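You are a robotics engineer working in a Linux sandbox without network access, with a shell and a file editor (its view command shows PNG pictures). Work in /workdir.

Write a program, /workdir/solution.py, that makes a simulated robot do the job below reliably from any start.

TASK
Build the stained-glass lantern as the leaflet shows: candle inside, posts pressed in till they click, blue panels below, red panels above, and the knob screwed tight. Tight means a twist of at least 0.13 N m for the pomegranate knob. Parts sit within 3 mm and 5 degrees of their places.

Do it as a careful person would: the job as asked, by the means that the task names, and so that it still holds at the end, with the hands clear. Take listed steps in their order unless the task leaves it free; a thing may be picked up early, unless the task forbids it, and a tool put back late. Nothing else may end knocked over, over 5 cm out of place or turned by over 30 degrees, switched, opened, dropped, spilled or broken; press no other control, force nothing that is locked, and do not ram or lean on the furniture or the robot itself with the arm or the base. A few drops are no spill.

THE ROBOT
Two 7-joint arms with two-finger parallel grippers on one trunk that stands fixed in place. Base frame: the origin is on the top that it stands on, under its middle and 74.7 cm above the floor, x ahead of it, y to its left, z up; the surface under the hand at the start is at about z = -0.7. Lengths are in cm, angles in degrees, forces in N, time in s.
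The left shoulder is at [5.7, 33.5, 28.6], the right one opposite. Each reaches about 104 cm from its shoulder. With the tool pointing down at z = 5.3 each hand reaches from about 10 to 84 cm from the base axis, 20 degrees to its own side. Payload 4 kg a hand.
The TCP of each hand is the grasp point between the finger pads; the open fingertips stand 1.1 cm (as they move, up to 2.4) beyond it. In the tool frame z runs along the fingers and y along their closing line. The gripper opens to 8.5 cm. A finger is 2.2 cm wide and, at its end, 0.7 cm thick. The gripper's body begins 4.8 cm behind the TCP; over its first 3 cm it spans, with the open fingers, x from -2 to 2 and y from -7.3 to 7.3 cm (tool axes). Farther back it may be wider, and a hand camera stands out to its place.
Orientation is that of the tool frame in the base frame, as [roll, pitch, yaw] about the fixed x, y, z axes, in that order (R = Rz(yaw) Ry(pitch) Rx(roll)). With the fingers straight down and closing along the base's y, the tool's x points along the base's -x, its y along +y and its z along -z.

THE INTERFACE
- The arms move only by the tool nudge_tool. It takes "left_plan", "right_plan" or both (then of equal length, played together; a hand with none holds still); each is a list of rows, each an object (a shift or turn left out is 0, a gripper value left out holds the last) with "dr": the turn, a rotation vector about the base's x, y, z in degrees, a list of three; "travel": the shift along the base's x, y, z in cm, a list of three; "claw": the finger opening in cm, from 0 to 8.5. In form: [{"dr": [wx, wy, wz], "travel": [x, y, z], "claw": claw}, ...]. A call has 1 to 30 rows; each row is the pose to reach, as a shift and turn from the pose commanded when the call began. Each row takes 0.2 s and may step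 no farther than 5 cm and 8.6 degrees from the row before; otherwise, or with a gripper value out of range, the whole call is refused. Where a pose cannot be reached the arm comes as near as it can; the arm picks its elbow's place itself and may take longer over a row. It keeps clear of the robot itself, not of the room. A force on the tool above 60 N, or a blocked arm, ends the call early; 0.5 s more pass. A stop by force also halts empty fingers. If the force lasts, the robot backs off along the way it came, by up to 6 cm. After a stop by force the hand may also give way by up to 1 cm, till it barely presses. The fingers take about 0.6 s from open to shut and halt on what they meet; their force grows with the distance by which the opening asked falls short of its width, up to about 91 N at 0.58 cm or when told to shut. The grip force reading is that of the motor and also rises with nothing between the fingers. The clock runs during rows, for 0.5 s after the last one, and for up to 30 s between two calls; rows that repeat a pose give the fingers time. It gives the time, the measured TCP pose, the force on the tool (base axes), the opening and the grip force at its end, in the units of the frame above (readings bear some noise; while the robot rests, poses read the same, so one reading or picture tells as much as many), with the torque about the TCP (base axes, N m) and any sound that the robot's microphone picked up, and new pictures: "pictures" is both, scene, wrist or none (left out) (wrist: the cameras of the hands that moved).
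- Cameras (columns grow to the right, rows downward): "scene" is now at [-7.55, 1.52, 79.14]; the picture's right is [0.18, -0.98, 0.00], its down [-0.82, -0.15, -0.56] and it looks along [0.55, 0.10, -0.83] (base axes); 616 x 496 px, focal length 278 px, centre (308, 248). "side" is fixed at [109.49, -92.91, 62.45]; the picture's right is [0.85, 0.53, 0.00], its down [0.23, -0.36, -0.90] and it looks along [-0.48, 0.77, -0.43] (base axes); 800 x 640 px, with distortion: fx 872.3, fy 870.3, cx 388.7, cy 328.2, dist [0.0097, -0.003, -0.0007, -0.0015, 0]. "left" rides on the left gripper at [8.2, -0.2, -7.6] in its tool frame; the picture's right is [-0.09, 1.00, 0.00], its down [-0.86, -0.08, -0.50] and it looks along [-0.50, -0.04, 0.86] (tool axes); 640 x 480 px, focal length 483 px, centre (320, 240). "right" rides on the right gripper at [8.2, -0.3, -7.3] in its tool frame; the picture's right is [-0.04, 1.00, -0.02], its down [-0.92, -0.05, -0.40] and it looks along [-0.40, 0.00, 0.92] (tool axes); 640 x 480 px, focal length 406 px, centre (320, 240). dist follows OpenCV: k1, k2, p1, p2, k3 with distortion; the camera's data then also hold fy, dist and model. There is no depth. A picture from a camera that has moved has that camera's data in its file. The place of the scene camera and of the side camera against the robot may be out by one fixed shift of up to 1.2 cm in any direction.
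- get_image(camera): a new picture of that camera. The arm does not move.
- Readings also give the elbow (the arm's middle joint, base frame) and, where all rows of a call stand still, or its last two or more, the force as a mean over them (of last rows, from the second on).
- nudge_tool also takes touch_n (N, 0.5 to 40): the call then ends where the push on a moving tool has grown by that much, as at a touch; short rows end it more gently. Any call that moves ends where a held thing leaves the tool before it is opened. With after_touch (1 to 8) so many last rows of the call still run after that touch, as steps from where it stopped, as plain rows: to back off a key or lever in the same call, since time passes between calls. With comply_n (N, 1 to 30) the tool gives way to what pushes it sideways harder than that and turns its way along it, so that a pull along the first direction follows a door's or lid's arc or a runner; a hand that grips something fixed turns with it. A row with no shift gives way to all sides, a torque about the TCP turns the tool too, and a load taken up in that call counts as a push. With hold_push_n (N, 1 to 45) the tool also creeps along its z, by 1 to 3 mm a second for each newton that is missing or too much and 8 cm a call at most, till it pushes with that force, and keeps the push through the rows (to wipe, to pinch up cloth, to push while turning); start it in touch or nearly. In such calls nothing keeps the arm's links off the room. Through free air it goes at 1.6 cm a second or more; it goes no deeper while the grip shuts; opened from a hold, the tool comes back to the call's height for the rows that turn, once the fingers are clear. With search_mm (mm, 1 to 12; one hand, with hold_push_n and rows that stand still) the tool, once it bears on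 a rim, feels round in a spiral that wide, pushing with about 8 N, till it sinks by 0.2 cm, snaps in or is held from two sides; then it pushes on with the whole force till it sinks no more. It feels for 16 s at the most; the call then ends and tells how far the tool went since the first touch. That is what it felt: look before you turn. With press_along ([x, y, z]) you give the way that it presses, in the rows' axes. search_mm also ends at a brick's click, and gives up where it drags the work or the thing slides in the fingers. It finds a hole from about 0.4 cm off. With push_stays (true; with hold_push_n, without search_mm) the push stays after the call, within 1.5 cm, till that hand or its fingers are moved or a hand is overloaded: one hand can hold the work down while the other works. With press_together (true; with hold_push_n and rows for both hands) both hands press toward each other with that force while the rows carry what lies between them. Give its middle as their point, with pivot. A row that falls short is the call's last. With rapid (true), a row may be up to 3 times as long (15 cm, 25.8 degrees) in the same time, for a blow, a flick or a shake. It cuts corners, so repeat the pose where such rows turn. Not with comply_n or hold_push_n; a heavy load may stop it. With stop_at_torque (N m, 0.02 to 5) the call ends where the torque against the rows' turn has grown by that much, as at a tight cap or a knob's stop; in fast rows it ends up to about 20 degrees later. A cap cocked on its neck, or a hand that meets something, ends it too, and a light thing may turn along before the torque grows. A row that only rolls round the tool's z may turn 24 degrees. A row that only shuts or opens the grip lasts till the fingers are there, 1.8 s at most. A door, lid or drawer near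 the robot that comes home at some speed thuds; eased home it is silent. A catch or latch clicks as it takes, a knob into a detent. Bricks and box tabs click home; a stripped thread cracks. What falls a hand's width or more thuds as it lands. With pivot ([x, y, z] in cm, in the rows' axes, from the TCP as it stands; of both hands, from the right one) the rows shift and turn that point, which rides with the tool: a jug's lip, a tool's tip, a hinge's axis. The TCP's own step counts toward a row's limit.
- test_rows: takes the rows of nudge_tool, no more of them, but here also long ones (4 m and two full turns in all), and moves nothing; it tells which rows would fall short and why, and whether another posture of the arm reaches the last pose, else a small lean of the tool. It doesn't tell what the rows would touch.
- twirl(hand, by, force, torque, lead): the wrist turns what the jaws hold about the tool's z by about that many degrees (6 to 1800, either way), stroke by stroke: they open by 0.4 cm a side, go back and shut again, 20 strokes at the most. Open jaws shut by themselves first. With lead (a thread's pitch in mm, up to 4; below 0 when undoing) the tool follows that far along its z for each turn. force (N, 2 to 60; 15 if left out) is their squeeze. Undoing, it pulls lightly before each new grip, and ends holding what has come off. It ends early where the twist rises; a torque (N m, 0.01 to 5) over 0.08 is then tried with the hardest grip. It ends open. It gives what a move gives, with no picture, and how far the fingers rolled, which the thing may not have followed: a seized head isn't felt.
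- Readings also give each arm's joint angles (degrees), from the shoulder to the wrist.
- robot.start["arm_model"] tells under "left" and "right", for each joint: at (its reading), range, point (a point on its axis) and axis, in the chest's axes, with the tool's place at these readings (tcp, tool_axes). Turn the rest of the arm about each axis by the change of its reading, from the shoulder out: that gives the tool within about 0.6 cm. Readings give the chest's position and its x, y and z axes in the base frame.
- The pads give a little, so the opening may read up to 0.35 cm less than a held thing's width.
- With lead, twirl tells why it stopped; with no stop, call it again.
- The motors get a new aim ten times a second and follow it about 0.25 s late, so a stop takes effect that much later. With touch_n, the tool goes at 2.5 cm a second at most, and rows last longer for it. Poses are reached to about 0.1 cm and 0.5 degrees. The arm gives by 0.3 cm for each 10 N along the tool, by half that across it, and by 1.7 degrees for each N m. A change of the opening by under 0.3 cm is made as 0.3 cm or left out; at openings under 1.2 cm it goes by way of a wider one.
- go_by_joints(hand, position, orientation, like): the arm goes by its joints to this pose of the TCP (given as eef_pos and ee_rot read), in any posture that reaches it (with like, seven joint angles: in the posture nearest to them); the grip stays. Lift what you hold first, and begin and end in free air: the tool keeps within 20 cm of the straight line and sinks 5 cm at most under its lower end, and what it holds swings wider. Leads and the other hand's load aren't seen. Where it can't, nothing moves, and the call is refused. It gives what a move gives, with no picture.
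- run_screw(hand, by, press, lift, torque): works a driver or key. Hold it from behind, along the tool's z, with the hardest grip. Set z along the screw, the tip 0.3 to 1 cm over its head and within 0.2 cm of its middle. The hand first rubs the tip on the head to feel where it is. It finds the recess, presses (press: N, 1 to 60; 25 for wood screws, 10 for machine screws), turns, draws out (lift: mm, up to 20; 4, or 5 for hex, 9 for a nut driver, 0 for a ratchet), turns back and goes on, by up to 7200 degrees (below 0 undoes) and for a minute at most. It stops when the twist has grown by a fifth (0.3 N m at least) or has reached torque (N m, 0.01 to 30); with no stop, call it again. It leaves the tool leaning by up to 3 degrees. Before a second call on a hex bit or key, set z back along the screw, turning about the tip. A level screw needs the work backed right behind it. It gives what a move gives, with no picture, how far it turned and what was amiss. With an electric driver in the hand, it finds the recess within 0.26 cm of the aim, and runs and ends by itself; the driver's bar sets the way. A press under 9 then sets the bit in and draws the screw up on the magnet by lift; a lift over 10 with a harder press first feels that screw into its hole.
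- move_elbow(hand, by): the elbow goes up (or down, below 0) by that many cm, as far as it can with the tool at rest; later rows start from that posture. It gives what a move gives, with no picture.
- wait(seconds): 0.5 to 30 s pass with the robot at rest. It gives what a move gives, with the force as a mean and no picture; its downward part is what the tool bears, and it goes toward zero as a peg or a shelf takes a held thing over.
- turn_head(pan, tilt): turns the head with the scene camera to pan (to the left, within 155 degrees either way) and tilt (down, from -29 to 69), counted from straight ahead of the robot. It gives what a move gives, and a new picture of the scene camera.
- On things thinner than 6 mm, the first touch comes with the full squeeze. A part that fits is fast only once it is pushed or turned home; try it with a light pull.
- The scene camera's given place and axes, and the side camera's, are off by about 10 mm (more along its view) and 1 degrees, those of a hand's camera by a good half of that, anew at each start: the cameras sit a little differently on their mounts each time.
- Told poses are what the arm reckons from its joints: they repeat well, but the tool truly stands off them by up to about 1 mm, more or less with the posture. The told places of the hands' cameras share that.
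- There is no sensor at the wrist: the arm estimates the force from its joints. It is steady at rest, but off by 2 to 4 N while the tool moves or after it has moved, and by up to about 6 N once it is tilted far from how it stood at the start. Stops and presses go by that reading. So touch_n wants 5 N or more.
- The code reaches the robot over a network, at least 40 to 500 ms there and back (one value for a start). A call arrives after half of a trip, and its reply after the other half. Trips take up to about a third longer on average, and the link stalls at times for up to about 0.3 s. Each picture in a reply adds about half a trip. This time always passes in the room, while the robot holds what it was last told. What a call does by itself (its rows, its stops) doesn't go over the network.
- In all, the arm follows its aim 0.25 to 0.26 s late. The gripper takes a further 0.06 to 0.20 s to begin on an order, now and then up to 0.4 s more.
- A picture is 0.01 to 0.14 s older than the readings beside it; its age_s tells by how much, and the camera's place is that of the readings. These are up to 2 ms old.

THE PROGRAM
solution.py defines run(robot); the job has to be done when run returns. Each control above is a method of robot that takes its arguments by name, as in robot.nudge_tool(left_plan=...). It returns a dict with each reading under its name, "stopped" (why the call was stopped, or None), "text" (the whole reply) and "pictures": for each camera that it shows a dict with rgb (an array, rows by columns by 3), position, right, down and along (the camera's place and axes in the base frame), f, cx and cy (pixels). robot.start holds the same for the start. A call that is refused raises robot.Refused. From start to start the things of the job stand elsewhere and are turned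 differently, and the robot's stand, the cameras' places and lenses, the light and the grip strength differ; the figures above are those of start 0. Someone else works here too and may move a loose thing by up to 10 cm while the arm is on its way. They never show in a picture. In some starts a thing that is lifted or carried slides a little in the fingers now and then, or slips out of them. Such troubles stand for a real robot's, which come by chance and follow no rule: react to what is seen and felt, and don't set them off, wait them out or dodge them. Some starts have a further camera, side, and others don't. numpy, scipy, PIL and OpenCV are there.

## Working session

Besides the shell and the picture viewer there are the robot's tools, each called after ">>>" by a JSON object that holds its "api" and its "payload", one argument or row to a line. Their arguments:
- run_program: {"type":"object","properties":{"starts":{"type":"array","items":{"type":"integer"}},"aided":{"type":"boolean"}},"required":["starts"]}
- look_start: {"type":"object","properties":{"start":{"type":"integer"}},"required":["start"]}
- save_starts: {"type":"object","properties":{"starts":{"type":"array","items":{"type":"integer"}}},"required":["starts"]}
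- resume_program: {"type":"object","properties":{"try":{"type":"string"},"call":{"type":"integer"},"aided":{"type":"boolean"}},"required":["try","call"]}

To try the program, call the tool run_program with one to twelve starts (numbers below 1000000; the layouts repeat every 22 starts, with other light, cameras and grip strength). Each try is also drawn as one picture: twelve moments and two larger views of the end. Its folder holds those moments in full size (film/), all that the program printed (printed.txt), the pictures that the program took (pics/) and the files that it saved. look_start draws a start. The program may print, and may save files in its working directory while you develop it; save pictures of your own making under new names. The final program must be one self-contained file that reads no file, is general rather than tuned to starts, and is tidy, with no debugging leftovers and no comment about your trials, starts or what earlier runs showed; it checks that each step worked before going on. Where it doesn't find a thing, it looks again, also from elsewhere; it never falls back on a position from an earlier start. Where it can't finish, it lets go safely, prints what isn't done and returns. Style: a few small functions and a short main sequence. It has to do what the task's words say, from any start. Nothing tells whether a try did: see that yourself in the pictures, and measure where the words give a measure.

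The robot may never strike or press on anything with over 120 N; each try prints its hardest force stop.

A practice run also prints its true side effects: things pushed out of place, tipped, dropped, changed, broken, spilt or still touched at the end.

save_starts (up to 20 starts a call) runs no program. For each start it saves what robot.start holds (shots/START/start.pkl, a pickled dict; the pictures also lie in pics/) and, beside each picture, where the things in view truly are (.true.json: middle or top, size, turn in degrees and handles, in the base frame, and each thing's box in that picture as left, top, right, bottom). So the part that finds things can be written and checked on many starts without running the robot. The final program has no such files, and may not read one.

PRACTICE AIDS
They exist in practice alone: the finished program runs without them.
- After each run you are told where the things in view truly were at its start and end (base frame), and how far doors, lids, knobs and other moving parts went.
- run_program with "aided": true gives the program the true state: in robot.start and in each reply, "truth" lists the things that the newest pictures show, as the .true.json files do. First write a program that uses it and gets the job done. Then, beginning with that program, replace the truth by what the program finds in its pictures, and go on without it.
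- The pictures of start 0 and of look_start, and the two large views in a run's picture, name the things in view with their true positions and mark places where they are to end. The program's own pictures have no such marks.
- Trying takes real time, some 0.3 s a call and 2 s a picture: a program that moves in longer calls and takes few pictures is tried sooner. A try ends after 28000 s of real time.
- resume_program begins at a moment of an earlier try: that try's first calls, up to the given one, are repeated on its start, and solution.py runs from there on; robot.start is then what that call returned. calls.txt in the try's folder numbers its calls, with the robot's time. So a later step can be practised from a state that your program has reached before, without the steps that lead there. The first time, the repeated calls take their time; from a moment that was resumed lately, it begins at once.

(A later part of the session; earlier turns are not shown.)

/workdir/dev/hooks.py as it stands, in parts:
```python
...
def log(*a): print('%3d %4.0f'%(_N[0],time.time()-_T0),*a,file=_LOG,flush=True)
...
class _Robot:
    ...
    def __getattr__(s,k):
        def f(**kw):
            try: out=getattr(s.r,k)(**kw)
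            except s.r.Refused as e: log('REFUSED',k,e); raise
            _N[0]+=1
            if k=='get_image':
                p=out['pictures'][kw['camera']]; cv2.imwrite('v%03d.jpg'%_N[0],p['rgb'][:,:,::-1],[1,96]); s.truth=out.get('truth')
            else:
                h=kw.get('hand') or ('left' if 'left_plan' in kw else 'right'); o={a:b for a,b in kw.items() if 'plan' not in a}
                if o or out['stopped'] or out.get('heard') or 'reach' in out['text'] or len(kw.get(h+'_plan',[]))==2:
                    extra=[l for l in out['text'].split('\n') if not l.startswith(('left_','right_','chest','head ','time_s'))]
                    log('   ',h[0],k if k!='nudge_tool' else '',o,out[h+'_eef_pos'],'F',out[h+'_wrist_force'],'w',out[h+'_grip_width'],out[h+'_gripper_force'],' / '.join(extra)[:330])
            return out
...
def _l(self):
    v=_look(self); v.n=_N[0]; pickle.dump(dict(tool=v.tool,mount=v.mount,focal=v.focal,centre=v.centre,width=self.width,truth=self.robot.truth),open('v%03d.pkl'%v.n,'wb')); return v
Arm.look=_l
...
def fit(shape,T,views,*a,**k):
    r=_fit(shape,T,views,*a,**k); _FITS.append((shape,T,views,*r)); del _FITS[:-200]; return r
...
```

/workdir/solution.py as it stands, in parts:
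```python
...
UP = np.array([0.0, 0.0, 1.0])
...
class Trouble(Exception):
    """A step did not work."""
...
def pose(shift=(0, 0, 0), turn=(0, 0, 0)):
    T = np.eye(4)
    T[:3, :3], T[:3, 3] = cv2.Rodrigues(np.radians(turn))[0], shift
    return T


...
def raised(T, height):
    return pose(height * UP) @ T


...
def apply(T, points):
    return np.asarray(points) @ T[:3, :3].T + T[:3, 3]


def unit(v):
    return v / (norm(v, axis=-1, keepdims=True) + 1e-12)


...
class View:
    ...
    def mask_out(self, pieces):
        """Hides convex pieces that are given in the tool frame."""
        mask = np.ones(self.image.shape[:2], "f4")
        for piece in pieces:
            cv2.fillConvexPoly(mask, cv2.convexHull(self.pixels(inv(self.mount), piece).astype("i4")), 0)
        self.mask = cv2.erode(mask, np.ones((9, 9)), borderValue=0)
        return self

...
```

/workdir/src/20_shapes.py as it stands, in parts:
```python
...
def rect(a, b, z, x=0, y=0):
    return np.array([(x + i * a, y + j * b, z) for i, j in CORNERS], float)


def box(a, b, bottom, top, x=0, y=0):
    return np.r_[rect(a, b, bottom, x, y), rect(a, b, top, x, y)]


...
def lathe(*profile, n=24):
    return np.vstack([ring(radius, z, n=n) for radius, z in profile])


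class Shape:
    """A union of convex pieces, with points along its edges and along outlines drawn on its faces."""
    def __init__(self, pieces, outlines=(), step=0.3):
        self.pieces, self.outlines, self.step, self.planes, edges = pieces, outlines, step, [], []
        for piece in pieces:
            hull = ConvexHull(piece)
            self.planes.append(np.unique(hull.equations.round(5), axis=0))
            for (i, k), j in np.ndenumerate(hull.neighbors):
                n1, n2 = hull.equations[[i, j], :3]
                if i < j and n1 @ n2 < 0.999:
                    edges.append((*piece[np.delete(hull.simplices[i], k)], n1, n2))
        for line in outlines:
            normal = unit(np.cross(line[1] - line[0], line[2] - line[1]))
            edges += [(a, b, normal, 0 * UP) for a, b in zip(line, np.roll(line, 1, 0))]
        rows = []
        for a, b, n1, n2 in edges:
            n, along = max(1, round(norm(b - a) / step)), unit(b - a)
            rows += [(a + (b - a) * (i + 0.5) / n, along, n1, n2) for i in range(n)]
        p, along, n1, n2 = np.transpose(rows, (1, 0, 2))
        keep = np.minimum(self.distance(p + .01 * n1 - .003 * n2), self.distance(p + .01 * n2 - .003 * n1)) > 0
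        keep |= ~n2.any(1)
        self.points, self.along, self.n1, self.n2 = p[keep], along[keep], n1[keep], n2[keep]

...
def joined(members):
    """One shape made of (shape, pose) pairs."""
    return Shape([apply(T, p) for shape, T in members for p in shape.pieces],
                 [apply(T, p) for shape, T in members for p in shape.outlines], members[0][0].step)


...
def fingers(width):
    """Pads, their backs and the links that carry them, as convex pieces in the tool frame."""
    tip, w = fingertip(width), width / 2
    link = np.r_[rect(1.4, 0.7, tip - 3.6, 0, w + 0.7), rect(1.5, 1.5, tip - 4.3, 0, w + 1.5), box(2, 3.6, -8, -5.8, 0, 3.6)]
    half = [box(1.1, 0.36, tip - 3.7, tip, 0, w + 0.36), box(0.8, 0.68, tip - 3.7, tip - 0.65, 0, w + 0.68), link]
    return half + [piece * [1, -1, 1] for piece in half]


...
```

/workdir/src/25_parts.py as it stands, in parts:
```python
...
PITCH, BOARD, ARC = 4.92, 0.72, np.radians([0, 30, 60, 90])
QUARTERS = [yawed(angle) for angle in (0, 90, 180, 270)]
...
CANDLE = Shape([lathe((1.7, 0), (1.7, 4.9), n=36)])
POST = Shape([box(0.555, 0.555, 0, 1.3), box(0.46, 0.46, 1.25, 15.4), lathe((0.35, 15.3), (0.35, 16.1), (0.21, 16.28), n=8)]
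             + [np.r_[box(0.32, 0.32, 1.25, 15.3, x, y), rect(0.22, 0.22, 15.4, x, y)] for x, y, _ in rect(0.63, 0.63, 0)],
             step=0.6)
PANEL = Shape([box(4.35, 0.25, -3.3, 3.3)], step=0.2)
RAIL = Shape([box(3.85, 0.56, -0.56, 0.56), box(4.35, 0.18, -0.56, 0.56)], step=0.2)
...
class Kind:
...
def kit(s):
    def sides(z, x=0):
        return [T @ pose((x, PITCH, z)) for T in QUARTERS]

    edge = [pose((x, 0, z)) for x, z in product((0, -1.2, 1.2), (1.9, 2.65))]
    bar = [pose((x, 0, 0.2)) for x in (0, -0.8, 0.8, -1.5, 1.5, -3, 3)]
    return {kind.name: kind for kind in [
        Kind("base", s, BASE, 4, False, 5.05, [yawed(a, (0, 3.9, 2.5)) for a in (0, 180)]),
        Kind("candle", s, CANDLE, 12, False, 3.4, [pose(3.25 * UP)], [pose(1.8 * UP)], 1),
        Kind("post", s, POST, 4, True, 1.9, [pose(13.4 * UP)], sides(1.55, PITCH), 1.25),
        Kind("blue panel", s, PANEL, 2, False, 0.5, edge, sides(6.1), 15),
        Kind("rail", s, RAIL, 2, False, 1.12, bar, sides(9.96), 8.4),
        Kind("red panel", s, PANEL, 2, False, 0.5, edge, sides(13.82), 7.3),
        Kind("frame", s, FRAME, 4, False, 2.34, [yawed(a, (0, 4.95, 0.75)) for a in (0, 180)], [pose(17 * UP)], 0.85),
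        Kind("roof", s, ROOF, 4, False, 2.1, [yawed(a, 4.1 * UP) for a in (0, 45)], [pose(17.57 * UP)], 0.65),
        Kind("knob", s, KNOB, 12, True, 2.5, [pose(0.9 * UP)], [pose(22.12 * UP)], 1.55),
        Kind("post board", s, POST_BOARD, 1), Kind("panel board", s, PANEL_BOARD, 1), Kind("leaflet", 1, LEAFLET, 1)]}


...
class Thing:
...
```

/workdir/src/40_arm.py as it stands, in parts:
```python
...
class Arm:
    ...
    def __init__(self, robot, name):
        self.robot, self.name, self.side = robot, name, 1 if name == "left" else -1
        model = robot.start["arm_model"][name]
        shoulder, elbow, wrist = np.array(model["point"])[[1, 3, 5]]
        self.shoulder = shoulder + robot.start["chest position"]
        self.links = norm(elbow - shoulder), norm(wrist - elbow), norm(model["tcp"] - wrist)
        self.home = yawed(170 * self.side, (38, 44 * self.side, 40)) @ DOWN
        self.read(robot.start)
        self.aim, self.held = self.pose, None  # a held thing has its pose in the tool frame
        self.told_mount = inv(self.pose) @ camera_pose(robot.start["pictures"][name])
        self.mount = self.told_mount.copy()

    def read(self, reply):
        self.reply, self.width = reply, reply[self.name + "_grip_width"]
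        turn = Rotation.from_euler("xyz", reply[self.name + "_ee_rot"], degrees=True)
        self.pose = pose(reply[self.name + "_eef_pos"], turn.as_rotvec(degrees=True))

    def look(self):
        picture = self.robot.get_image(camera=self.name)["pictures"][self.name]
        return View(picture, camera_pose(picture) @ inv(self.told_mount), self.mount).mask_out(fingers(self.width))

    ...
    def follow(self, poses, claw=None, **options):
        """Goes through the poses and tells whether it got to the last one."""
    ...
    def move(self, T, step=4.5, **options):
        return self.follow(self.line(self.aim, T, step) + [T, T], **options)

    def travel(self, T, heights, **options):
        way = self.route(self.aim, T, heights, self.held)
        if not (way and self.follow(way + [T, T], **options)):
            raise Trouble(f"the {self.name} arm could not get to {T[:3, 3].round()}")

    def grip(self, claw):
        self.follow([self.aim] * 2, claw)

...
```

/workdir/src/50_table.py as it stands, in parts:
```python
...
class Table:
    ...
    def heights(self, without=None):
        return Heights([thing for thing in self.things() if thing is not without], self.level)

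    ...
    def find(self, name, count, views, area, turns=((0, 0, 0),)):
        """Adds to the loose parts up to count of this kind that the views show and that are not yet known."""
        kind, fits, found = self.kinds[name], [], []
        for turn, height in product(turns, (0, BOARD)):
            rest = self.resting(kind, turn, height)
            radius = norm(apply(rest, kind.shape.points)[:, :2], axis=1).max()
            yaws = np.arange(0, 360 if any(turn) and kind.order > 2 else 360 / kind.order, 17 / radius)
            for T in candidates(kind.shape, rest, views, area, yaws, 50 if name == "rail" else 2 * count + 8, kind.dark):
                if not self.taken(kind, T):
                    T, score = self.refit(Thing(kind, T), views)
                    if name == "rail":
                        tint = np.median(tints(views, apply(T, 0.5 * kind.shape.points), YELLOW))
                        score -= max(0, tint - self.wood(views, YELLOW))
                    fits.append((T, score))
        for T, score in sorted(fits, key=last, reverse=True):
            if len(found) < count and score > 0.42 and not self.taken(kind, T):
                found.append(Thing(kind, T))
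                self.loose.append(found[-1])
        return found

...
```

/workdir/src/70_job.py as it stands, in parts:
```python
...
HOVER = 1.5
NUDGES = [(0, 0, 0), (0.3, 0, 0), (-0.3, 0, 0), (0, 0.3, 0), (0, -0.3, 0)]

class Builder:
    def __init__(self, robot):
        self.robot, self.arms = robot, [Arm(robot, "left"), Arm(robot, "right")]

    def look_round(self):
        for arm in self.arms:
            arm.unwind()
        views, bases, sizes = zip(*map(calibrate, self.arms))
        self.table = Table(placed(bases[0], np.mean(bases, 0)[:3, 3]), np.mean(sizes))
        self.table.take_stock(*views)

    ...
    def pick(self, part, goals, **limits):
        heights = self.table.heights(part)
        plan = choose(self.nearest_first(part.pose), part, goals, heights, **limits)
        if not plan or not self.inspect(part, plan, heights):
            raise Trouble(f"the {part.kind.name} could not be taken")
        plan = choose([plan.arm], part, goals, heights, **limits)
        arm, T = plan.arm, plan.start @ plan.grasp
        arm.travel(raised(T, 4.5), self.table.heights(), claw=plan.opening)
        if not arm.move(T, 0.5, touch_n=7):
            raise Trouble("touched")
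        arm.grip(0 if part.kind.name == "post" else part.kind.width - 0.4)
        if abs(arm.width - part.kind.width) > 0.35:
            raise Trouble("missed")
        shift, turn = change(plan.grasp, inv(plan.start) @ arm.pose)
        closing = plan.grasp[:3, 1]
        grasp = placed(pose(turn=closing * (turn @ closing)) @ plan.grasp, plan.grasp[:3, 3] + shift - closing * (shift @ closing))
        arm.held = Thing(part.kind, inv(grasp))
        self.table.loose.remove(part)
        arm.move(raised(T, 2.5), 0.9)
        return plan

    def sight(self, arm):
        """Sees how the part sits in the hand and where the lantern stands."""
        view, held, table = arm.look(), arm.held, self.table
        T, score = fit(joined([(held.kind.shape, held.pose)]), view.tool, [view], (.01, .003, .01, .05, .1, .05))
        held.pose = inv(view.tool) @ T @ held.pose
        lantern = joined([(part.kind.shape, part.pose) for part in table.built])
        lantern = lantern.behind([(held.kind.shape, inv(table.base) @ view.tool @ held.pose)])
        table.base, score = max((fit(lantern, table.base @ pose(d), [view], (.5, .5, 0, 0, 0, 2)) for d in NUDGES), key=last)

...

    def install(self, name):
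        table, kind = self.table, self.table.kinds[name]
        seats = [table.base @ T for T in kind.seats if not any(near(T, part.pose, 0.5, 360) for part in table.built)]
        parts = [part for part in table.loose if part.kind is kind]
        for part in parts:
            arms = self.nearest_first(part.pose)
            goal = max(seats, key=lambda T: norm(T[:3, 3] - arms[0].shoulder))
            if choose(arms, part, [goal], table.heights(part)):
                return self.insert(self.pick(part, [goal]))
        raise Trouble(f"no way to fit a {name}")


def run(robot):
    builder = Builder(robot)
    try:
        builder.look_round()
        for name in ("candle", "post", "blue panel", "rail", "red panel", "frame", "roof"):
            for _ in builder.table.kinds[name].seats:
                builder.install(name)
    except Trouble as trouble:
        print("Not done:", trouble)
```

View /workdir/tmp/a.jpg

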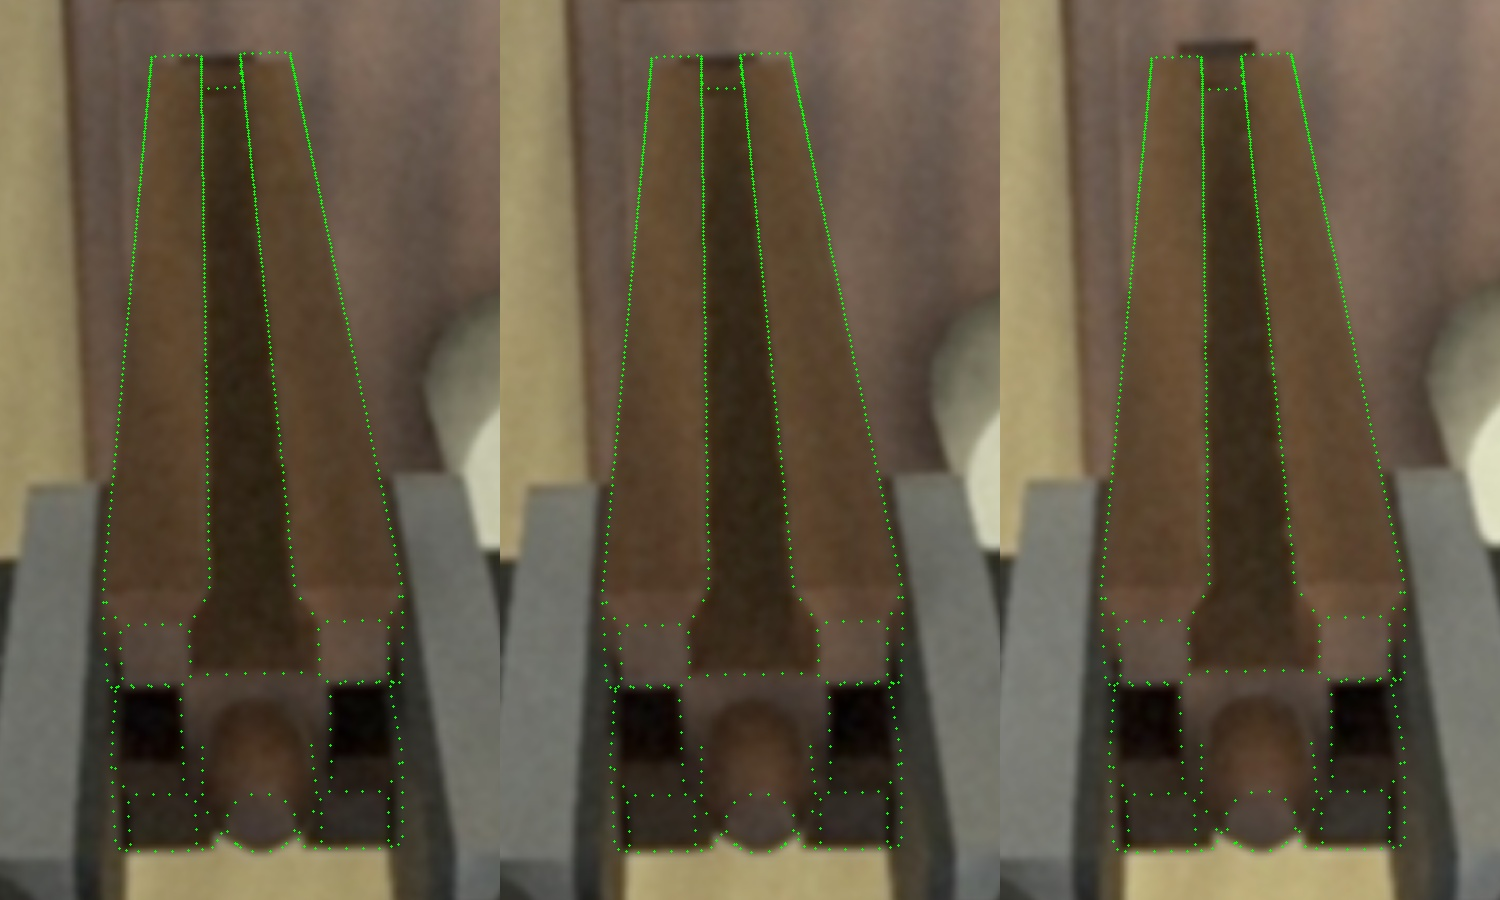

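```bash
cd /workdir && python - <<'EOF'
import re
s=open('src/25_parts.py').read()
a=s.index('POST = Shape'); b=s.index('PANEL = Shape')
s=s[:a]+'''POST = Shape([box(0.555, 0.555, 0, 1.3), box(0.47, 0.47, 1.25, 15.63),
              lathe((0.34, 15.5), (0.34, 16.25), (0.21, 16.47), n=12)]
             + [apply(T, np.r_[box(0.335, 0.335, 1.25, 15.44, 0.605, 0.605), rect(0.215, 0.215, 15.63, 0.615, 0.615)])
                for T in QUARTERS], step=0.6)
'''+s[b:]
s=s.replace('[pose(1.8 * UP)], 1)','[pose(1.25 * UP)], 1.55)').replace('sides(6.1), 15)','sides(6.1), 14.4)').replace('sides(9.96), 8.4)','sides(9.96), 7.8)').replace('sides(13.82), 7.3)','sides(13.82), 6.7)')
s=s.replace('pose(17 * UP)','pose(17.2 * UP)').replace('17.57','17.77').replace('22.12','22.32').replace('(1.9, 2.65))','(2.1, 2.6))')
open('src/25_parts.py','w').write(s)
s=open('src/20_shapes.py').read()
s=s.replace("n, along = max(1, round(norm(b - a) / step)), unit(b - a)","n, along = max(round(norm(b - a) / step), min(3, int(norm(b - a) / 0.3) + 1)), unit(b - a)")
open('src/20_shapes.py','w').write(s)
s=open('src/50_table.py').read()
s=s.replace("product(turns, (0, BOARD)):","product(turns, (BOARD,) if name == \"post\" or \"panel\" in name else (0, BOARD)):")
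open('src/50_table.py','w').write(s)
s=open('src/40_arm.py').read()
s=s.replace("""        self.read(robot.start)
""","""        self.heard = ""
        self.read(robot.start)
""").replace("""        turn = Rotation.from_euler""","""        self.heard += str(reply.get("heard") or "")
        turn = Rotation.from_euler""")
open('src/40_arm.py','w').write(s)
s=open('src/70_job.py').read()
a=s.index('    def sight'); b=s.index('    def install')
s=s[:a]+'''    def sight(self, arm, T):
        """Sees, from three places round T, how the part sits in the hand and where the lantern stands."""
        held, table, views = arm.held, self.table, []
        for aside in ((0.7, 0.8, 2.5), (-0.7, -0.8, 1.2), (0, 0, 0)):
            arm.move(pose(aside) @ T)
            views.append(arm.look())
        still, shape = copy(views[-1]), joined([(held.kind.shape, held.pose)])
        still.image = np.mean([view.image for view in views], 0)
        T, score = max((fit(shape, raised(still.tool, -d), [still], (.02, .003, .02, .05, .1, .05)) for d in (0, .25, .5, .75, -.25)), key=last)
        held.pose = inv(still.tool) @ T @ held.pose
        lantern = joined([(part.kind.shape, part.pose) for part in table.built])
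        for view in views:
            view.mask_out(fingers(arm.width) + [apply(held.pose, piece) for piece in held.kind.shape.pieces])
        table.base, score = max((fit(lantern, table.base @ pose(d), views, (.5, .5, 0, 0, 0, 2)) for d in NUDGES), key=last)

    def insert(self, plan):
        arm, kind, seat = plan.arm, plan.arm.held.kind, inv(self.table.base) @ plan.goal

        def above(height, aside=(0, 0)):
            return self.table.base @ seat @ pose((*aside, height)) @ inv(arm.held.pose)

        arm.travel(above(kind.entry + HOVER + 2.5), self.table.heights())
        arm.heard = ""
        for aside in SEARCH:
            self.sight(arm, above(kind.entry + HOVER))
            arm.move(above(kind.entry + 0.5, aside))
            levels = [kind.entry + 0.5]
            while levels[-1] > -0.7:
                levels.append(levels[-1] - (0.5 if 1 < levels[-1] < kind.entry - 1.5 else 0.15))
            arm.follow([above(h, aside) for h in levels], touch_n=6)
            log("   left", (arm.pose - above(0))[:3, 3], "of", kind.entry)
            if (arm.pose - above(0))[2, 3] < (1.2 if kind.name == "knob" else 0.45):
                break
            arm.move(above(kind.entry + HOVER, aside), 1)
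        else:
            raise Trouble(f"the {kind.name} would not go in")
        if kind.name == "post":
            for force in (12, 20, 30, 42):
                if "snap" not in arm.heard:
                    arm.move(raised(arm.aim, -2.2), 0.15, touch_n=min(force, 40))
        if kind.name == "knob":
            arm.look()
            raise Trouble("stop")
        arm.grip(plan.opening)
        arm.held = None
        self.table.built.append(Thing(kind, seat))
        arm.move(raised(arm.aim, max(5, kind.entry - 4)), 2)
        arm.look()

'''+s[b:]
s=s.replace('"frame", "roof"):','"frame", "roof", "knob"):').replace('''

class Builder''','''SEARCH = [(0, 0), (0, 0), (0.12, 0), (-0.12, 0), (0, 0.12), (0, -0.12), (0.25, 0), (-0.25, 0)]


class Builder''',1).replace('''arm.grip(0 if part.kind.name == "post" else part.kind.width - 0.4)''','''arm.grip(0)
        arm.look()''').replace('''        arm.move(raised(T, 2.5), 0.9)
''','''        arm.move(raised(T, 2.5), 0.9)
        arm.look()
''')
open('src/70_job.py','w').write(s)
s=open('dev/hooks.py').read()
s=s.replace("width=self.width,truth","width=self.width,held=self.held and (self.held.kind.name,self.held.pose),truth").replace("('left_','right_','chest'","('left_','right_','left joints','right joints','chest'")
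s=s.replace("' / '.join(extra)[:330]","' / '.join(extra).replace('the force on the tool changed by as much as was asked; the commanded pose now lies on the row\\'s line, as far along as the tool got','touch').replace(' (left hand)','').replace(' (right hand)','')[:330]")
open('dev/hooks.py','w').write(s)
EOF
cat > build.sh <<'EOF'
#!/bin/sh
cd /workdir; cat src/[0-9]*.py dev/hooks.py $1 > solution.py; python -m py_compile solution.py
EOF
chmod +x build.sh; ./build.sh; head -8 src/70_job.py
```

```text
# ---------------------------------------------------------------- the job

HOVER = 1.5
NUDGES = [(0, 0, 0), (0.3, 0, 0), (-0.3, 0, 0), (0, 0.3, 0), (0, -0.3, 0)]
SEARCH = [(0, 0), (0, 0), (0.12, 0), (-0.12, 0), (0, 0.12), (0, -0.12), (0.25, 0), (-0.25, 0)]


class Builder:
```

>>> {"api": "run_program", "payload": {
  "starts": [24,32],
  "aided": true
}}

```text
start 24: the program ran to its end; ended at 372 s after 199 calls; force stops 0; side effects: none; picture: runs/011_start24/film.png
truly, at the start (base frame, cm): lantern base middle [53.4, 2.0, 1.4], turned -73.0 degrees; lantern candle middle [35.1, 21.0, 3.2], turned 172.0 degrees; blue lattice panel middle [57.1, -32.3, 4.0], turned -87.0 degrees; red lattice panel middle [56.9, -18.4, 4.0], turned 79.0 degrees; cross rail middle [40.3, -38.3, 1.3], turned 104.0 degrees; blue lattice panel middle [65.6, -29.7, 4.0], turned 83.0 degrees; red lattice panel middle [61.9, -18.0, 4.0], turned -106.0 degrees; cross rail middle [40.2, -33.2, 1.3], turned 118.0 degrees; blue lattice panel middle [46.7, -18.1, 4.0], turned -86.0 degrees; red lattice panel middle [50.9, -18.3, 4.0], turned 96.0 degrees; cross rail middle [34.6, -21.5, 0.9], turned 47.0 degrees; blue lattice panel middle [54.5, -29.9, 4.0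], turned 88.0 degrees; red lattice panel middle [46.2, -29.2, 4.0], turned -95.0 degrees; cross rail middle [22.8, -32.4, 0.5], turned 175.0 degrees; top frame middle [56.0, 24.6, 1.3], turned -164.0 degrees; lantern roof middle [55.9, 39.7, 3.8], turned 79.0 degrees
truly, at the end (base frame, cm): lantern base middle [53.3, 2.0, 1.4], turned -72.0 degrees; lantern candle middle [53.3, 2.0, 3.7], turned 162.0 degrees; blue lattice panel middle [59.4, -32.5, 2.1], turned -93.0 degrees; red lattice panel middle [56.9, -18.4, 4.0], turned 79.0 degrees; cross rail middle [40.3, -38.3, 1.3], turned 104.0 degrees; blue lattice panel middle [65.6, -29.7, 4.0], turned 83.0 degrees; red lattice panel middle [61.9, -18.0, 4.0], turned -106.0 degrees; cross rail middle [40.2, -33.2, 1.3], turned 118.0 degrees; blue lattice panel middle [46.7, -18.1, 4.0], turned -86.0 degrees; red lattice panel middle [50.9, -18.3, 4.0], turned 96.0 degrees; cross rail middle [34.6, -21.5, 0.9], turned 47.0 degrees; blue lattice panel middle [60.0, -30.7, 2.5], turned 80.0 degrees; red lattice panel middle [46.2, -29.2, 4.0], turned -95.0 degrees; cross rail middle [22.8, -32.4, 0.5], turned 175.0 degrees; top frame middle [56.0, 24.6, 1.3], turned -164.0 degrees; lantern roof middle [55.9, 39.7, 3.8], turned 79.0 degrees
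Not done: the right arm could not get to [58.  4. 28.]
calls 199 wall 528

start 32: the program ran to its end; ended at 729 s after 363 calls; force stops 0; side effects: none; picture: runs/011_start32/film.png
truly, at the start (base frame, cm): lantern base middle [50.5, 2.2, 1.1], turned 57.0 degrees; lantern candle middle [42.3, 40.8, 2.8], turned -75.0 degrees; blue lattice panel middle [70.9, -22.0, 3.7], turned -96.0 degrees; red lattice panel middle [68.7, -33.8, 3.7], turned -97.0 degrees; cross rail middle [53.6, -14.8, 1.0], turned 93.0 degrees; blue lattice panel middle [54.9, -31.5, 3.7], turned 79.0 degrees; red lattice panel middle [65.1, -33.5, 3.7], turned 79.0 degrees; cross rail middle [40.5, -17.2, 0.2], turned 95.0 degrees; blue lattice panel middle [58.5, -32.8, 3.7], turned 79.0 degrees; red lattice panel middle [57.4, -19.0, 3.7], turned -101.0 degrees; cross rail middle [39.3, -45.0, 0.2], turned 84.0 degrees; blue lattice panel middle [62.5, -20.1, 3.7], turned -101.0 degrees; red lattice panel middle [67.6, -21.1, 3.7], turned 79.0 degrees; cross rail middle [32.6, -33.1, 0.2], turned -21.0 degrees; top frame middle [64.5, 25.1, 1.0], turned 138.0 degrees; lantern roof middle [64.6, 44.2, 3.2], turned -50.0 degrees
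truly, at the end (base frame, cm): lantern base middle [50.5, 1.8, 1.1], turned 58.0 degrees; lantern candle middle [50.5, 1.8, 3.4], turned -167.0 degrees; blue lattice panel middle [54.7, -0.8, 5.7], turned -122.0 degrees; red lattice panel middle [68.7, -33.8, 3.7], turned -97.0 degrees; cross rail middle [53.6, -14.8, 1.0], turned 93.0 degrees; blue lattice panel middle [48.0, -2.3, 5.7], turned -32.0 degrees; red lattice panel middle [65.1, -33.5, 3.7], turned 79.0 degrees; cross rail middle [46.5, 4.3, 9.5], turned 57.0 degrees; blue lattice panel middle [46.5, 4.4, 5.7], turned 58.0 degrees; red lattice panel middle [57.4, -19.0, 3.7], turned -101.0 degrees; cross rail middle [54.6, -0.9, 9.5], turned -122.0 degrees; blue lattice panel middle [53.2, 5.8, 5.7], turned 148.0 degrees; red lattice panel middle [67.6, -21.1, 3.7], turned 79.0 degrees; cross rail middle [53.1, 5.9, 9.5], turned -33.0 degrees; top frame middle [64.5, 25.1, 1.0], turned 138.0 degrees; lantern roof middle [64.5, 44.2, 3.2], turned -51.0 degrees
Not done: no way to fit a rail
calls 363 wall 1098
```

```bash
cd /workdir/runs/011_start24 && cat log.txt | cut -c1-190
```

```text
 70  184 stock 20 3 base [53.37 2.16 0.03] y17.3 t0.0 size 1.002
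 70  184 INSTALL candle
 74  215   fit inspect 0.45 d[-0.03  0.07  0.  ] r[-0.  0. -0.] [0.45 0.45 0.45]
 76  220     l  {'touch_n': 7} [35.04, 21.09, 5.73] F [0.3, 0.8, 1.0] w 5.44 0.2 
 77  223     l  {} [35.05, 21.08, 5.75] F [0.2, 0.6, 1.1] w 3.4 53.1 
 80  227   plan left grasp [0.00 0.00 5.02] y180.0 t0.0 open 5.4 from [35.05 21.12 0.76] y147.4 t0.0 to [53.37 2.16 1.29] y137.3 t0.0
 87  239   fit sight 0.60 d[0.03 0.   0.01] r[-0.   0.1 -0. ] [0.47 0.29 0.27]
 87  239   fit sight 0.78 d[ 0.1  -0.04 -0.  ] r[-0. -0. -0.] [0.78 0.78 0.78]
 89  246     l  {'touch_n': 6} [53.49, 2.16, 6.35] F [0.3, 0.4, 2.2] w 3.4 53.6 stopped in row 17: touch
 89  246    left [0.01 0.   0.07] of 1.5526417930136849
 90  248     l  {} [53.49, 2.16, 6.35] F [0.1, 0.0, 1.4] w 5.44 0.0 
 92  250 INSTALL post
 96  258   fit inspect 0.76 d[-0.05 -0.    0.01] r[-0.   0.  -0.1] [0.76 0.76 0.76]
 98  263     l  {'touch_n': 7} [42.24, 39.04, 16.14] F [0.1, -0.7, 1.0] w 3.89 0.0 
 99  267     l  {} [42.25, 39.04, 16.16] F [0.2, -0.7, 1.1] w 1.89 53.7 
102  272   plan left grasp [0.32 0.00 15.35] y180.0 t10.0 open 3.9 from [42.57 39.10 0.81] y-167.4 t0.1 to [59.65 -1.09 1.59] y107.3 t0.0
109  290   fit sight 0.60 d[0.03 0.   0.03] r[-0.1  0.1 -0. ] [0.49 0.49 0.47]
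109  290   fit sight 0.73 d[ 0.   -0.01 -0.  ] r[-0. -0. -0.] [0.73 0.73 0.73]
111  298     l  {'touch_n': 6} [59.52, -0.71, 17.0] F [0.3, 0.5, 1.6] w 1.89 54.1 stopped in row 14: touch
111  298    left [-0.03  0.05  0.04] of 1.2521304782368425
112  302     l  {'touch_n': 12} [59.6, -0.78, 17.0] F [0.0, 0.9, 2.0] w 1.89 53.8 stopped in row 8: touch
113  308     l  {'touch_n': 20} [59.58, -0.79, 16.89] F [0.0, 1.8, 0.9] w 1.89 53.9 heard: snap / stopped in row 11: touch
114  309     l  {} [59.58, -0.8, 16.88] F [1.1, 0.9, -0.1] w 3.89 0.0 
116  311 INSTALL post
120  319   fit inspect 0.83 d[-0.01  0.    0.01] r[-0.1 -0.1  0.1] [0.83 0.83 0.83]
122  324     l  {'touch_n': 7} [43.93, 32.63, 16.09] F [0.8, 0.1, 1.1] w 3.93 0.0 
123  327     l  {} [43.94, 32.62, 16.1] F [0.9, 0.0, 1.2] w 1.89 53.8 
126  332   plan left grasp [0.00 0.00 15.29] y180.0 t0.0 open 3.9 from [44.02 32.62 0.82] y-172.0 t0.1 to [50.24 -4.02 1.59] y107.3 t0.0
133  350   fit sight 0.73 d[ 0.01 -0.    0.01] r[ 0.1  0.  -0. ] [0.61 0.57 0.52]
133  350   fit sight 0.76 d[-0.02 -0.01 -0.  ] r[-0.  0. -0.] [0.76 0.76 0.76]
135  361     l  {'touch_n': 6} [50.21, -3.94, 16.94] F [0.9, -0.8, 1.3] w 1.89 53.6 stopped in row 16: touch
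135  361    left [0.   0.04 0.06] of 1.2521304782368425
136  366     l  {'touch_n': 12} [50.23, -3.96, 16.94] F [1.0, -0.7, 1.4] w 1.89 53.7 stopped in row 8: touch
137  371     l  {'touch_n': 20} [50.24, -3.92, 16.8] F [1.2, -1.0, 0.8] w 1.89 53.5 heard: snap / stopped in row 10: touch
138  374     l  {} [50.13, -3.93, 16.82] F [1.7, -1.2, 0.1] w 3.89 0.0 
140  376 INSTALL post
144  384   fit inspect 0.84 d[-0.02  0.02 -0.  ] r[ 0.  -0.1 -0.3] [0.84 0.84 0.84]
146  390     l  {'touch_n': 7} [45.34, 26.11, 16.13] F [0.2, 0.2, 2.2] w 3.93 0.0 
147  392     l  {} [45.35, 26.1, 16.15] F [0.2, -0.1, 2.5] w 1.89 53.7 
150  398   plan left grasp [0.00 0.00 15.29] y180.0 t0.0 open 3.9 from [45.45 26.17 0.83] y-166.9 t0.1 to [56.71 8.30 1.59] y107.3 t0.0
157  416   fit sight 0.76 d[ 0.03 -0.    0.02] r[ 0.1  0.1 -0. ] [0.63 0.63 0.57]
157  416   fit sight 0.72 d[ 0. -0. -0.] r[-0.   0.  -0.1] [0.72 0.72 0.72]
159  427     l  {'touch_n': 6} [56.63, 8.4, 17.0] F [0.0, 0.1, 1.8] w 1.89 53.9 stopped in row 16: touch
159  427    left [-0.05 -0.02  0.07] of 1.2521304782368425
160  432     l  {'touch_n': 12} [56.67, 8.43, 16.87] F [0.0, 2.8, 1.7] w 1.89 54.2 heard: snap / stopped in row 8: touch
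161  434     l  {} [56.59, 8.4, 16.86] F [0.9, 0.5, 0.3] w 3.89 0.0 
163  437 INSTALL post
167  446   fit inspect 0.82 d[0.03 0.01 0.  ] r[ 0.  -0.1 -0.2] [0.82 0.82 0.82]
169  453     l  {'touch_n': 7} [46.91, 19.68, 16.15] F [-0.3, -0.2, 0.3] w 3.89 0.1 
170  455     l  {} [46.92, 19.68, 16.17] F [-0.2, -0.3, 0.5] w 1.89 54.0 
173  460   plan left grasp [0.00 0.00 15.29] y180.0 t0.0 open 3.9 from [46.93 19.71 0.85] y-167.5 t0.0 to [47.31 5.38 1.59] y107.2 t0.0
180  478   fit sight 0.82 d[0.02 0.   0.02] r[0.  0.1 0. ] [0.69 0.67 0.59]
180  478   fit sight 0.72 d[-0.03  0.01 -0.  ] r[-0.   0.   0.3] [0.72 0.72 0.32]
182  489     l  {'touch_n': 6} [47.27, 5.31, 16.97] F [0.4, 1.1, 2.2] w 1.89 53.8 stopped in row 16: touch
182  489    left [ 0.02 -0.08  0.04] of 1.2521304782368425
183  493     l  {'touch_n': 12} [47.26, 5.29, 16.97] F [0.5, 1.1, 2.5] w 1.89 53.9 stopped in row 6: touch
184  498     l  {'touch_n': 20} [47.23, 5.34, 16.9] F [-0.9, 2.3, 1.4] w 1.89 53.5 heard: snap / stopped in row 9: touch
185  499     l  {} [47.24, 5.32, 16.9] F [-0.3, 0.7, 1.1] w 3.89 0.0 
187  501 INSTALL blue panel
192  514   fit inspect 0.53 d[ 0.18  0.04 -0.  ] r[-0.1 -0.   1.2] [0.53 0.49 0.48]
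194  520     r  {'touch_n': 7} [54.44, -29.55, 7.96] F [0.8, 0.2, 1.4] w 1.28 0.1 
195  522     r  {} [54.45, -29.55, 7.97] F [0.8, 0.0, 1.7] w 0.48 50.7 
198  526   plan right grasp [0.00 0.00 3.97] y180.0 t0.0 open 1.3 from [54.46 -29.54 4.05] y-90.6 t0.0 to [58.14 3.62 6.14] y-72.5 t0.0
199  528     r  {} [54.42, -29.55, 25.74] F [0.3, 0.0, 0.9] w 0.0 43.2 stopped in row 4: the held thing left the tool; the commanded pose is now the measured one
199  528   TROUBLE in install the right arm could not get to [58.  4. 28.]
```

```bash
cd /workdir/runs/011_start32 && cat log.txt | grep -v ' {} ' | grep -v "touch_n': 7" | cut -c1-170
```

```text
 70  200 stock 20 3 base [50.43 2.14 -0.28] y57.3 t0.0 size 0.986
 70  200 INSTALL candle
 74  231   fit inspect 0.32 d[ 0.03 -0.04  0.  ] r[ 0.  -0.   0.3] [0.32 0.32 0.32]
 80  245   plan left grasp [0.00 0.00 4.98] y180.0 t0.0 open 5.4 from [42.31 40.69 0.44] y-120.0 t0.1 to [50.43 2.14 0.95] y147.3 t0.0
 87  263   fit sight 0.58 d[ 0.02 -0.   -0.  ] r[ 0.   0.1 -0. ] [0.45 0.29 0.26]
 87  263   fit sight 0.68 d[-0.02  0.06 -0.  ] r[ 0.  0. -0.] [0.68 0.68 0.68]
 89  271     l  {'touch_n': 6} [50.38, 2.17, 5.97] F [0.7, 0.4, 0.8] w 3.37 72.5 stopped in row 17: touch
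 89  271    left [-0.02  0.05  0.05] of 1.5287458970178007
 92  276 INSTALL post
 96  285   fit inspect 0.78 d[-0.03 -0.01 -0.01] r[-0.1  0.  -0.1] [0.78 0.78 0.41]
102  298   plan left grasp [0.00 0.00 15.08] y180.0 t0.0 open 3.9 from [48.02 19.57 0.47] y-174.2 t0.1 to [51.82 -4.56 1.25] y147.3 t0.0
109  313   fit sight 0.58 d[-0.01 -0.   -0.01] r[ 0.1 -0.  -0. ] [0.46 0.44 0.42]
109  313   fit sight 0.66 d[-0.02 -0.04 -0.  ] r[ 0.  0. -0.] [0.66 0.66 0.66]
111  321     l  {'touch_n': 6} [51.89, -4.7, 16.43] F [-0.7, 1.2, 1.2] w 1.84 72.1 stopped in row 16: touch
111  321    left [ 0.03 -0.09  0.07] of 1.2328595943691942
112  326     l  {'touch_n': 12} [51.91, -4.69, 16.33] F [-0.5, 0.7, -0.6] w 1.84 72.7 heard: snap / stopped in row 8: touch
115  331 INSTALL post
119  340   fit inspect 0.70 d[ 0.02 -0.01  0.  ] r[-0.   0.   0.8] [0.7  0.7  0.35]
125  358   plan left grasp [0.00 0.00 15.08] y180.0 t0.0 open 3.9 from [51.10 40.83 0.48] y167.4 t0.2 to [57.09 3.56 1.25] y147.3 t0.0
132  377   fit sight 0.65 d[-0.01 -0.   -0.01] r[ 0.1  0.  -0. ] [0.53 0.49 0.47]
132  377   fit sight 0.68 d[-0.15 -0.13 -0.  ] r[-0.   0.   0.1] [0.68 0.68 0.36]
134  388     l  {'touch_n': 6} [57.11, 3.37, 16.48] F [1.2, 2.1, 0.8] w 1.87 72.5 stopped in row 17: touch
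134  388    left [-0.03  0.01  0.08] of 1.2328595943691942
135  393     l  {'touch_n': 12} [57.22, 3.35, 16.39] F [0.8, 2.0, 1.3] w 1.87 72.8 heard: snap / stopped in row 8: touch
138  397 INSTALL post
142  406   fit inspect 0.72 d[-0.   -0.02  0.  ] r[-0.2  0.   0. ] [0.72 0.72 0.72]
148  424   plan left grasp [0.00 0.00 15.08] y180.0 t0.0 open 3.9 from [51.38 31.94 0.51] y176.3 t0.1 to [43.71 0.45 1.25] y147.3 t0.0
155  444   fit sight 0.71 d[-0.02  0.   -0.01] r[-0.1 -0.   0. ] [0.57 0.55 0.51]
155  444   fit sight 0.65 d[ 0.   -0.05 -0.  ] r[-0.   0.  -0.3] [0.65 0.65 0.65]
157  453     l  {'touch_n': 6} [43.55, 0.52, 17.6] F [0.4, 0.5, 1.1] w 1.84 72.7 stopped in row 8: touch
157  453    left [-0.12  0.01  1.29] of 1.2328595943691942
164  469   fit sight 0.72 d[-0.01 -0.    0.  ] r[-0. -0.  0.] [0.58 0.55 0.55]
164  469   fit sight 0.67 d[ 0.02 -0.02 -0.  ] r[0.  0.  0.1] [0.67 0.67 0.67]
166  480     l  {'touch_n': 6} [43.71, 0.5, 16.41] F [0.2, 2.0, 1.0] w 1.84 72.4 stopped in row 14: touch
166  480    left [ 0.  -0.   0.1] of 1.2328595943691942
167  484     l  {'touch_n': 12} [43.74, 0.47, 16.29] F [0.3, 1.7, -0.3] w 1.84 72.4 heard: snap / stopped in row 6: touch
170  489 INSTALL post
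174  498   fit inspect 0.73 d[ 0.03 -0.02  0.03] r[-0.1 -0.1 -0.9] [0.73 0.73 0.73]
180  512   plan left grasp [0.00 0.00 15.08] y180.0 t0.0 open 3.9 from [50.99 25.43 0.52] y176.1 t0.1 to [49.05 8.60 1.25] y147.1 t0.0
187  528   fit sight 0.61 d[-0.02 -0.   -0.01] r[ 0.1 -0.  -0. ] [0.46 0.45 0.42]
187  528   fit sight 0.72 d[-0.05 -0.01 -0.  ] r[-0.   0.   0.2] [0.72 0.72 0.31]
189  537     l  {'touch_n': 6} [49.03, 8.57, 16.51] F [-0.5, 0.2, 1.0] w 1.84 73.1 stopped in row 16: touch
189  537    left [-0.01  0.04  0.1 ] of 1.2328595943691942
190  541     l  {'touch_n': 12} [49.04, 8.53, 16.38] F [-0.7, 0.9, -1.9] w 1.84 72.6 heard: snap / stopped in row 6: touch
193  547 INSTALL blue panel
198  561   fit inspect 0.61 d[-0.08  0.05 -0.02] r[ 0.1  0.  -0.1] [0.61 0.61 0.39]
204  576   plan right grasp [0.00 0.00 3.94] y180.0 t0.0 open 2.5 from [62.48 -20.18 3.69] y-101.8 t0.1 to [53.09 5.93 5.74] y147.3 t0.0
211  595   fit sight 0.47 d[ 0.   -0.    0.25] r[ 0.  0. -0.] [0.44 0.42 0.4 ]
211  595   fit sight 0.71 d[ 0.05 -0.06  0.  ] r[-0.  0. -0.] [0.71 0.71 0.71]
213  612     r  {'touch_n': 6} [53.12, 5.96, 14.98] F [-1.3, 1.4, -0.4] w 0.44 69.6 
214  623     r  {'touch_n': 6} [53.14, 6.0, 9.66] F [0.9, 1.6, 0.0] w 0.48 69.4 stopped in row 18: touch
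214  623    left [ 0.    0.05 -0.25] of 14.202542527133117
217  630 INSTALL blue panel
221  640   fit inspect 0.58 d[-0.1   0.09 -0.02] r[-0.1 -0.   0.5] [0.58 0.53 0.53]
227  656   plan right grasp [0.00 0.00 3.94] y180.0 t0.0 open 2.5 from [70.89 -22.12 3.68] y-96.2 t0.0 to [54.63 -0.77 5.74] y-122.7 t0.0
234  673   fit sight 0.69 d[ 0.   -0.01  0.75] r[ 0. -0. -0.] [0.65 0.62 0.61]
234  673   fit sight 0.75 d[ 0.01 -0.03  0.  ] r[-0.  -0.   0.1] [0.75 0.75 0.75]
236  689     r  {'touch_n': 6} [54.59, -0.82, 15.47] F [1.3, 2.3, 0.6] w 0.44 69.5 
237  699     r  {'touch_n': 6} [54.58, -0.87, 10.11] F [-0.6, -0.6, 2.5] w 0.48 69.5 stopped in row 18: touch
237  699    left [-0.06 -0.05 -0.3 ] of 14.202542527133117
240  705 INSTALL blue panel
244  715   fit inspect 0.63 d[-0.04 -0.   -0.02] r[ 0.3 -0.  -0.5] [0.63 0.63 0.5 ]
250  730   plan right grasp [0.00 0.00 3.94] y180.0 t0.0 open 2.5 from [58.54 -32.84 3.71] y-101.6 t0.1 to [46.49 4.46 5.74] y-122.7 t0.0
257  749   fit sight 0.48 d[ 0.   -0.    0.25] r[ 0.  0. -0.] [0.44 0.43 0.43]
257  749   fit sight 0.70 d[ 0.   -0.06  0.  ] r[-0.  -0.  -0.1] [0.69 0.69 0.69]
259  759     r  {'touch_n': 6} [46.62, 4.51, 23.89] F [1.3, 2.3, -1.2] w 0.48 68.9 stopped in row 10: touch
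259  759    left [ 0.06  0.06 14.  ] of 14.202542527133117
266  773   fit sight 0.59 d[-0. -0.  0.] r[0.1 0.  0. ] [0.58 0.54 0.53]
266  773   fit sight 0.74 d[0.03 0.   0.  ] r[-0. -0.  0.] [0.74 0.74 0.74]
268  791     r  {'touch_n': 6} [46.53, 4.47, 15.0] F [2.0, 1.0, 1.0] w 0.44 69.1 
269  802     r  {'touch_n': 6} [46.55, 4.42, 9.68] F [2.0, 1.0, -0.7] w 0.48 69.4 stopped in row 18: touch
269  802    left [-0.02 -0.06 -0.22] of 14.202542527133117
272  808 INSTALL blue panel
276  817   fit inspect 0.67 d[-0.05  0.04 -0.02] r[ 0.1 -0.   0. ] [0.67 0.67 0.67]
282  832   plan right grasp [0.00 0.00 3.94] y180.0 t0.0 open 2.5 from [54.87 -31.54 3.72] y-101.8 t0.1 to [48.01 -2.24 5.74] y147.2 t0.0
289  851   fit sight 0.51 d[-0.01 -0.    0.25] r[-0. -0.  0.] [0.47 0.46 0.45]
289  851   fit sight 0.67 d[-0.03  0.03  0.  ] r[-0.   0.   0.1] [0.67 0.67 0.67]
291  871     r  {'touch_n': 6} [47.99, -2.21, 14.94] F [1.2, 1.1, -0.1] w 0.44 69.0 
292  880     r  {'touch_n': 6} [48.0, -2.21, 9.68] F [0.7, -0.2, 0.5] w 0.44 69.2 stopped in row 18: touch
292  880    left [ 0.02  0.05 -0.2 ] of 14.202542527133117
295  887 INSTALL rail
299  897   fit inspect 0.71 d[-0.01  0.    0.02] r[ 0.   1.5 -0.1] [0.71 0.71 0.71]
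305  912   plan right grasp [0.00 0.00 2.07] y180.0 t0.0 open 3.1 from [32.61 -33.13 0.32] y159.0 t1.5 to [53.22 5.91 9.54] y147.3 t0.0
312  930   fit sight 0.59 d[-0.01  0.   -0.  ] r[-0. -0.  0.] [0.47 0.36 0.31]
312  930   fit sight 0.62 d[-0.02  0.01  0.  ] r[-0.   0.   0.1] [0.62 0.62 0.62]
314  947     r  {'touch_n': 6} [53.22, 5.87, 11.81] F [-0.2, -1.0, -0.4] w 1.12 73.2 stopped in row 30: touch
314  947    left [ 0.   -0.02  0.21] of 7.6930438688637715
317  953 INSTALL rail
321  963   fit inspect 0.74 d[ 0.    0.07 -0.  ] r[ 0.   1.6 -0. ] [0.74 0.73 0.73]
327  977   plan right grasp [0.00 0.00 2.07] y180.0 t0.0 open 3.1 from [39.30 -45.05 0.35] y84.5 t1.3 to [54.67 -0.80 9.54] y-122.6 t0.0
334  999   fit sight 0.52 d[-0.01  0.   -0.  ] r[-0. -0.  0.] [0.39 0.34 0.31]
334  999   fit sight 0.67 d[-0.01 -0.02  0.  ] r[-0. -0. -0.] [0.67 0.67 0.67]
336 1018     r  {'touch_n': 6} [54.72, -0.78, 11.76] F [-0.4, 2.5, 2.8] w 1.12 72.8 
337 1022     r  {'touch_n': 6} [54.72, -0.79, 11.77] F [0.0, 1.7, 2.1] w 1.12 72.7 stopped in row 4: touch
337 1022    left [0.04 0.03 0.17] of 7.6930438688637715
340 1028 INSTALL rail
344 1037   fit inspect 0.70 d[0.07 0.   0.05] r[-0.  -0.8 -0.1] [0.7 0.7 0.7]
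350 1051   plan right grasp [0.00 0.00 2.07] y180.0 t0.0 open 3.1 from [40.52 -17.18 0.41] y-84.8 t1.1 to [46.51 4.42 9.54] y-122.7 t0.0
357 1069   fit sight 0.60 d[0.03 0.   0.02] r[-0.  0.  0.] [0.53 0.35 0.32]
357 1069   fit sight 0.66 d[-0.01 -0.02  0.  ] r[-0.  -0.  -0.1] [0.66 0.66 0.66]
359 1088     r  {'touch_n': 6} [46.46, 4.37, 11.81] F [0.1, 1.5, 3.3] w 1.12 73.1 
360 1093     r  {'touch_n': 6} [46.46, 4.4, 11.82] F [1.2, 1.4, -0.1] w 1.12 72.7 stopped in row 5: touch
360 1093    left [-0.04  0.04  0.21] of 7.6930438688637715
363 1098 INSTALL rail
363 1098   TROUBLE in install no way to fit a rail
```

```bash
cd /workdir && cat tools_montage.py; cd runs/011_start24; ls film | tail -4; python - <<'EOF'
import sys; sys.path.insert(0,'/workdir')
import cv2,glob,numpy as np
fs=['o190_inspect.jpg','o192_inspect.jpg','v196.jpg','v198.jpg']
ims=[cv2.resize(cv2.imread(f),(800,600)) for f in fs]
cv2.imwrite('/workdir/tmp/a.jpg',np.vstack([np.hstack(ims[:2]),np.hstack(ims[2:])]))
EOF
```

```text
import cv2,numpy as np,sys
def montage(ims,cols,w=None):
    if w: ims=[cv2.resize(i,(w,int(i.shape[0]*w/i.shape[1])),interpolation=cv2.INTER_AREA) for i in ims]
    H=max(i.shape[0] for i in ims);W=max(i.shape[1] for i in ims)
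    rows=(len(ims)+cols-1)//cols
    o=np.zeros((rows*H,cols*W,3),np.uint8)
    for k,i in enumerate(ims): o[k//cols*H:k//cols*H+i.shape[0],k%cols*W:k%cols*W+i.shape[1]]=i
    return o
if __name__=='__main__':
    cv2.imwrite(sys.argv[1],montage([cv2.imread(f) for f in sys.argv[4:]],int(sys.argv[2]),int(sys.argv[3]) or None))
08_225s.png
09_269s.png
10_321s.png
11_372s.png
```

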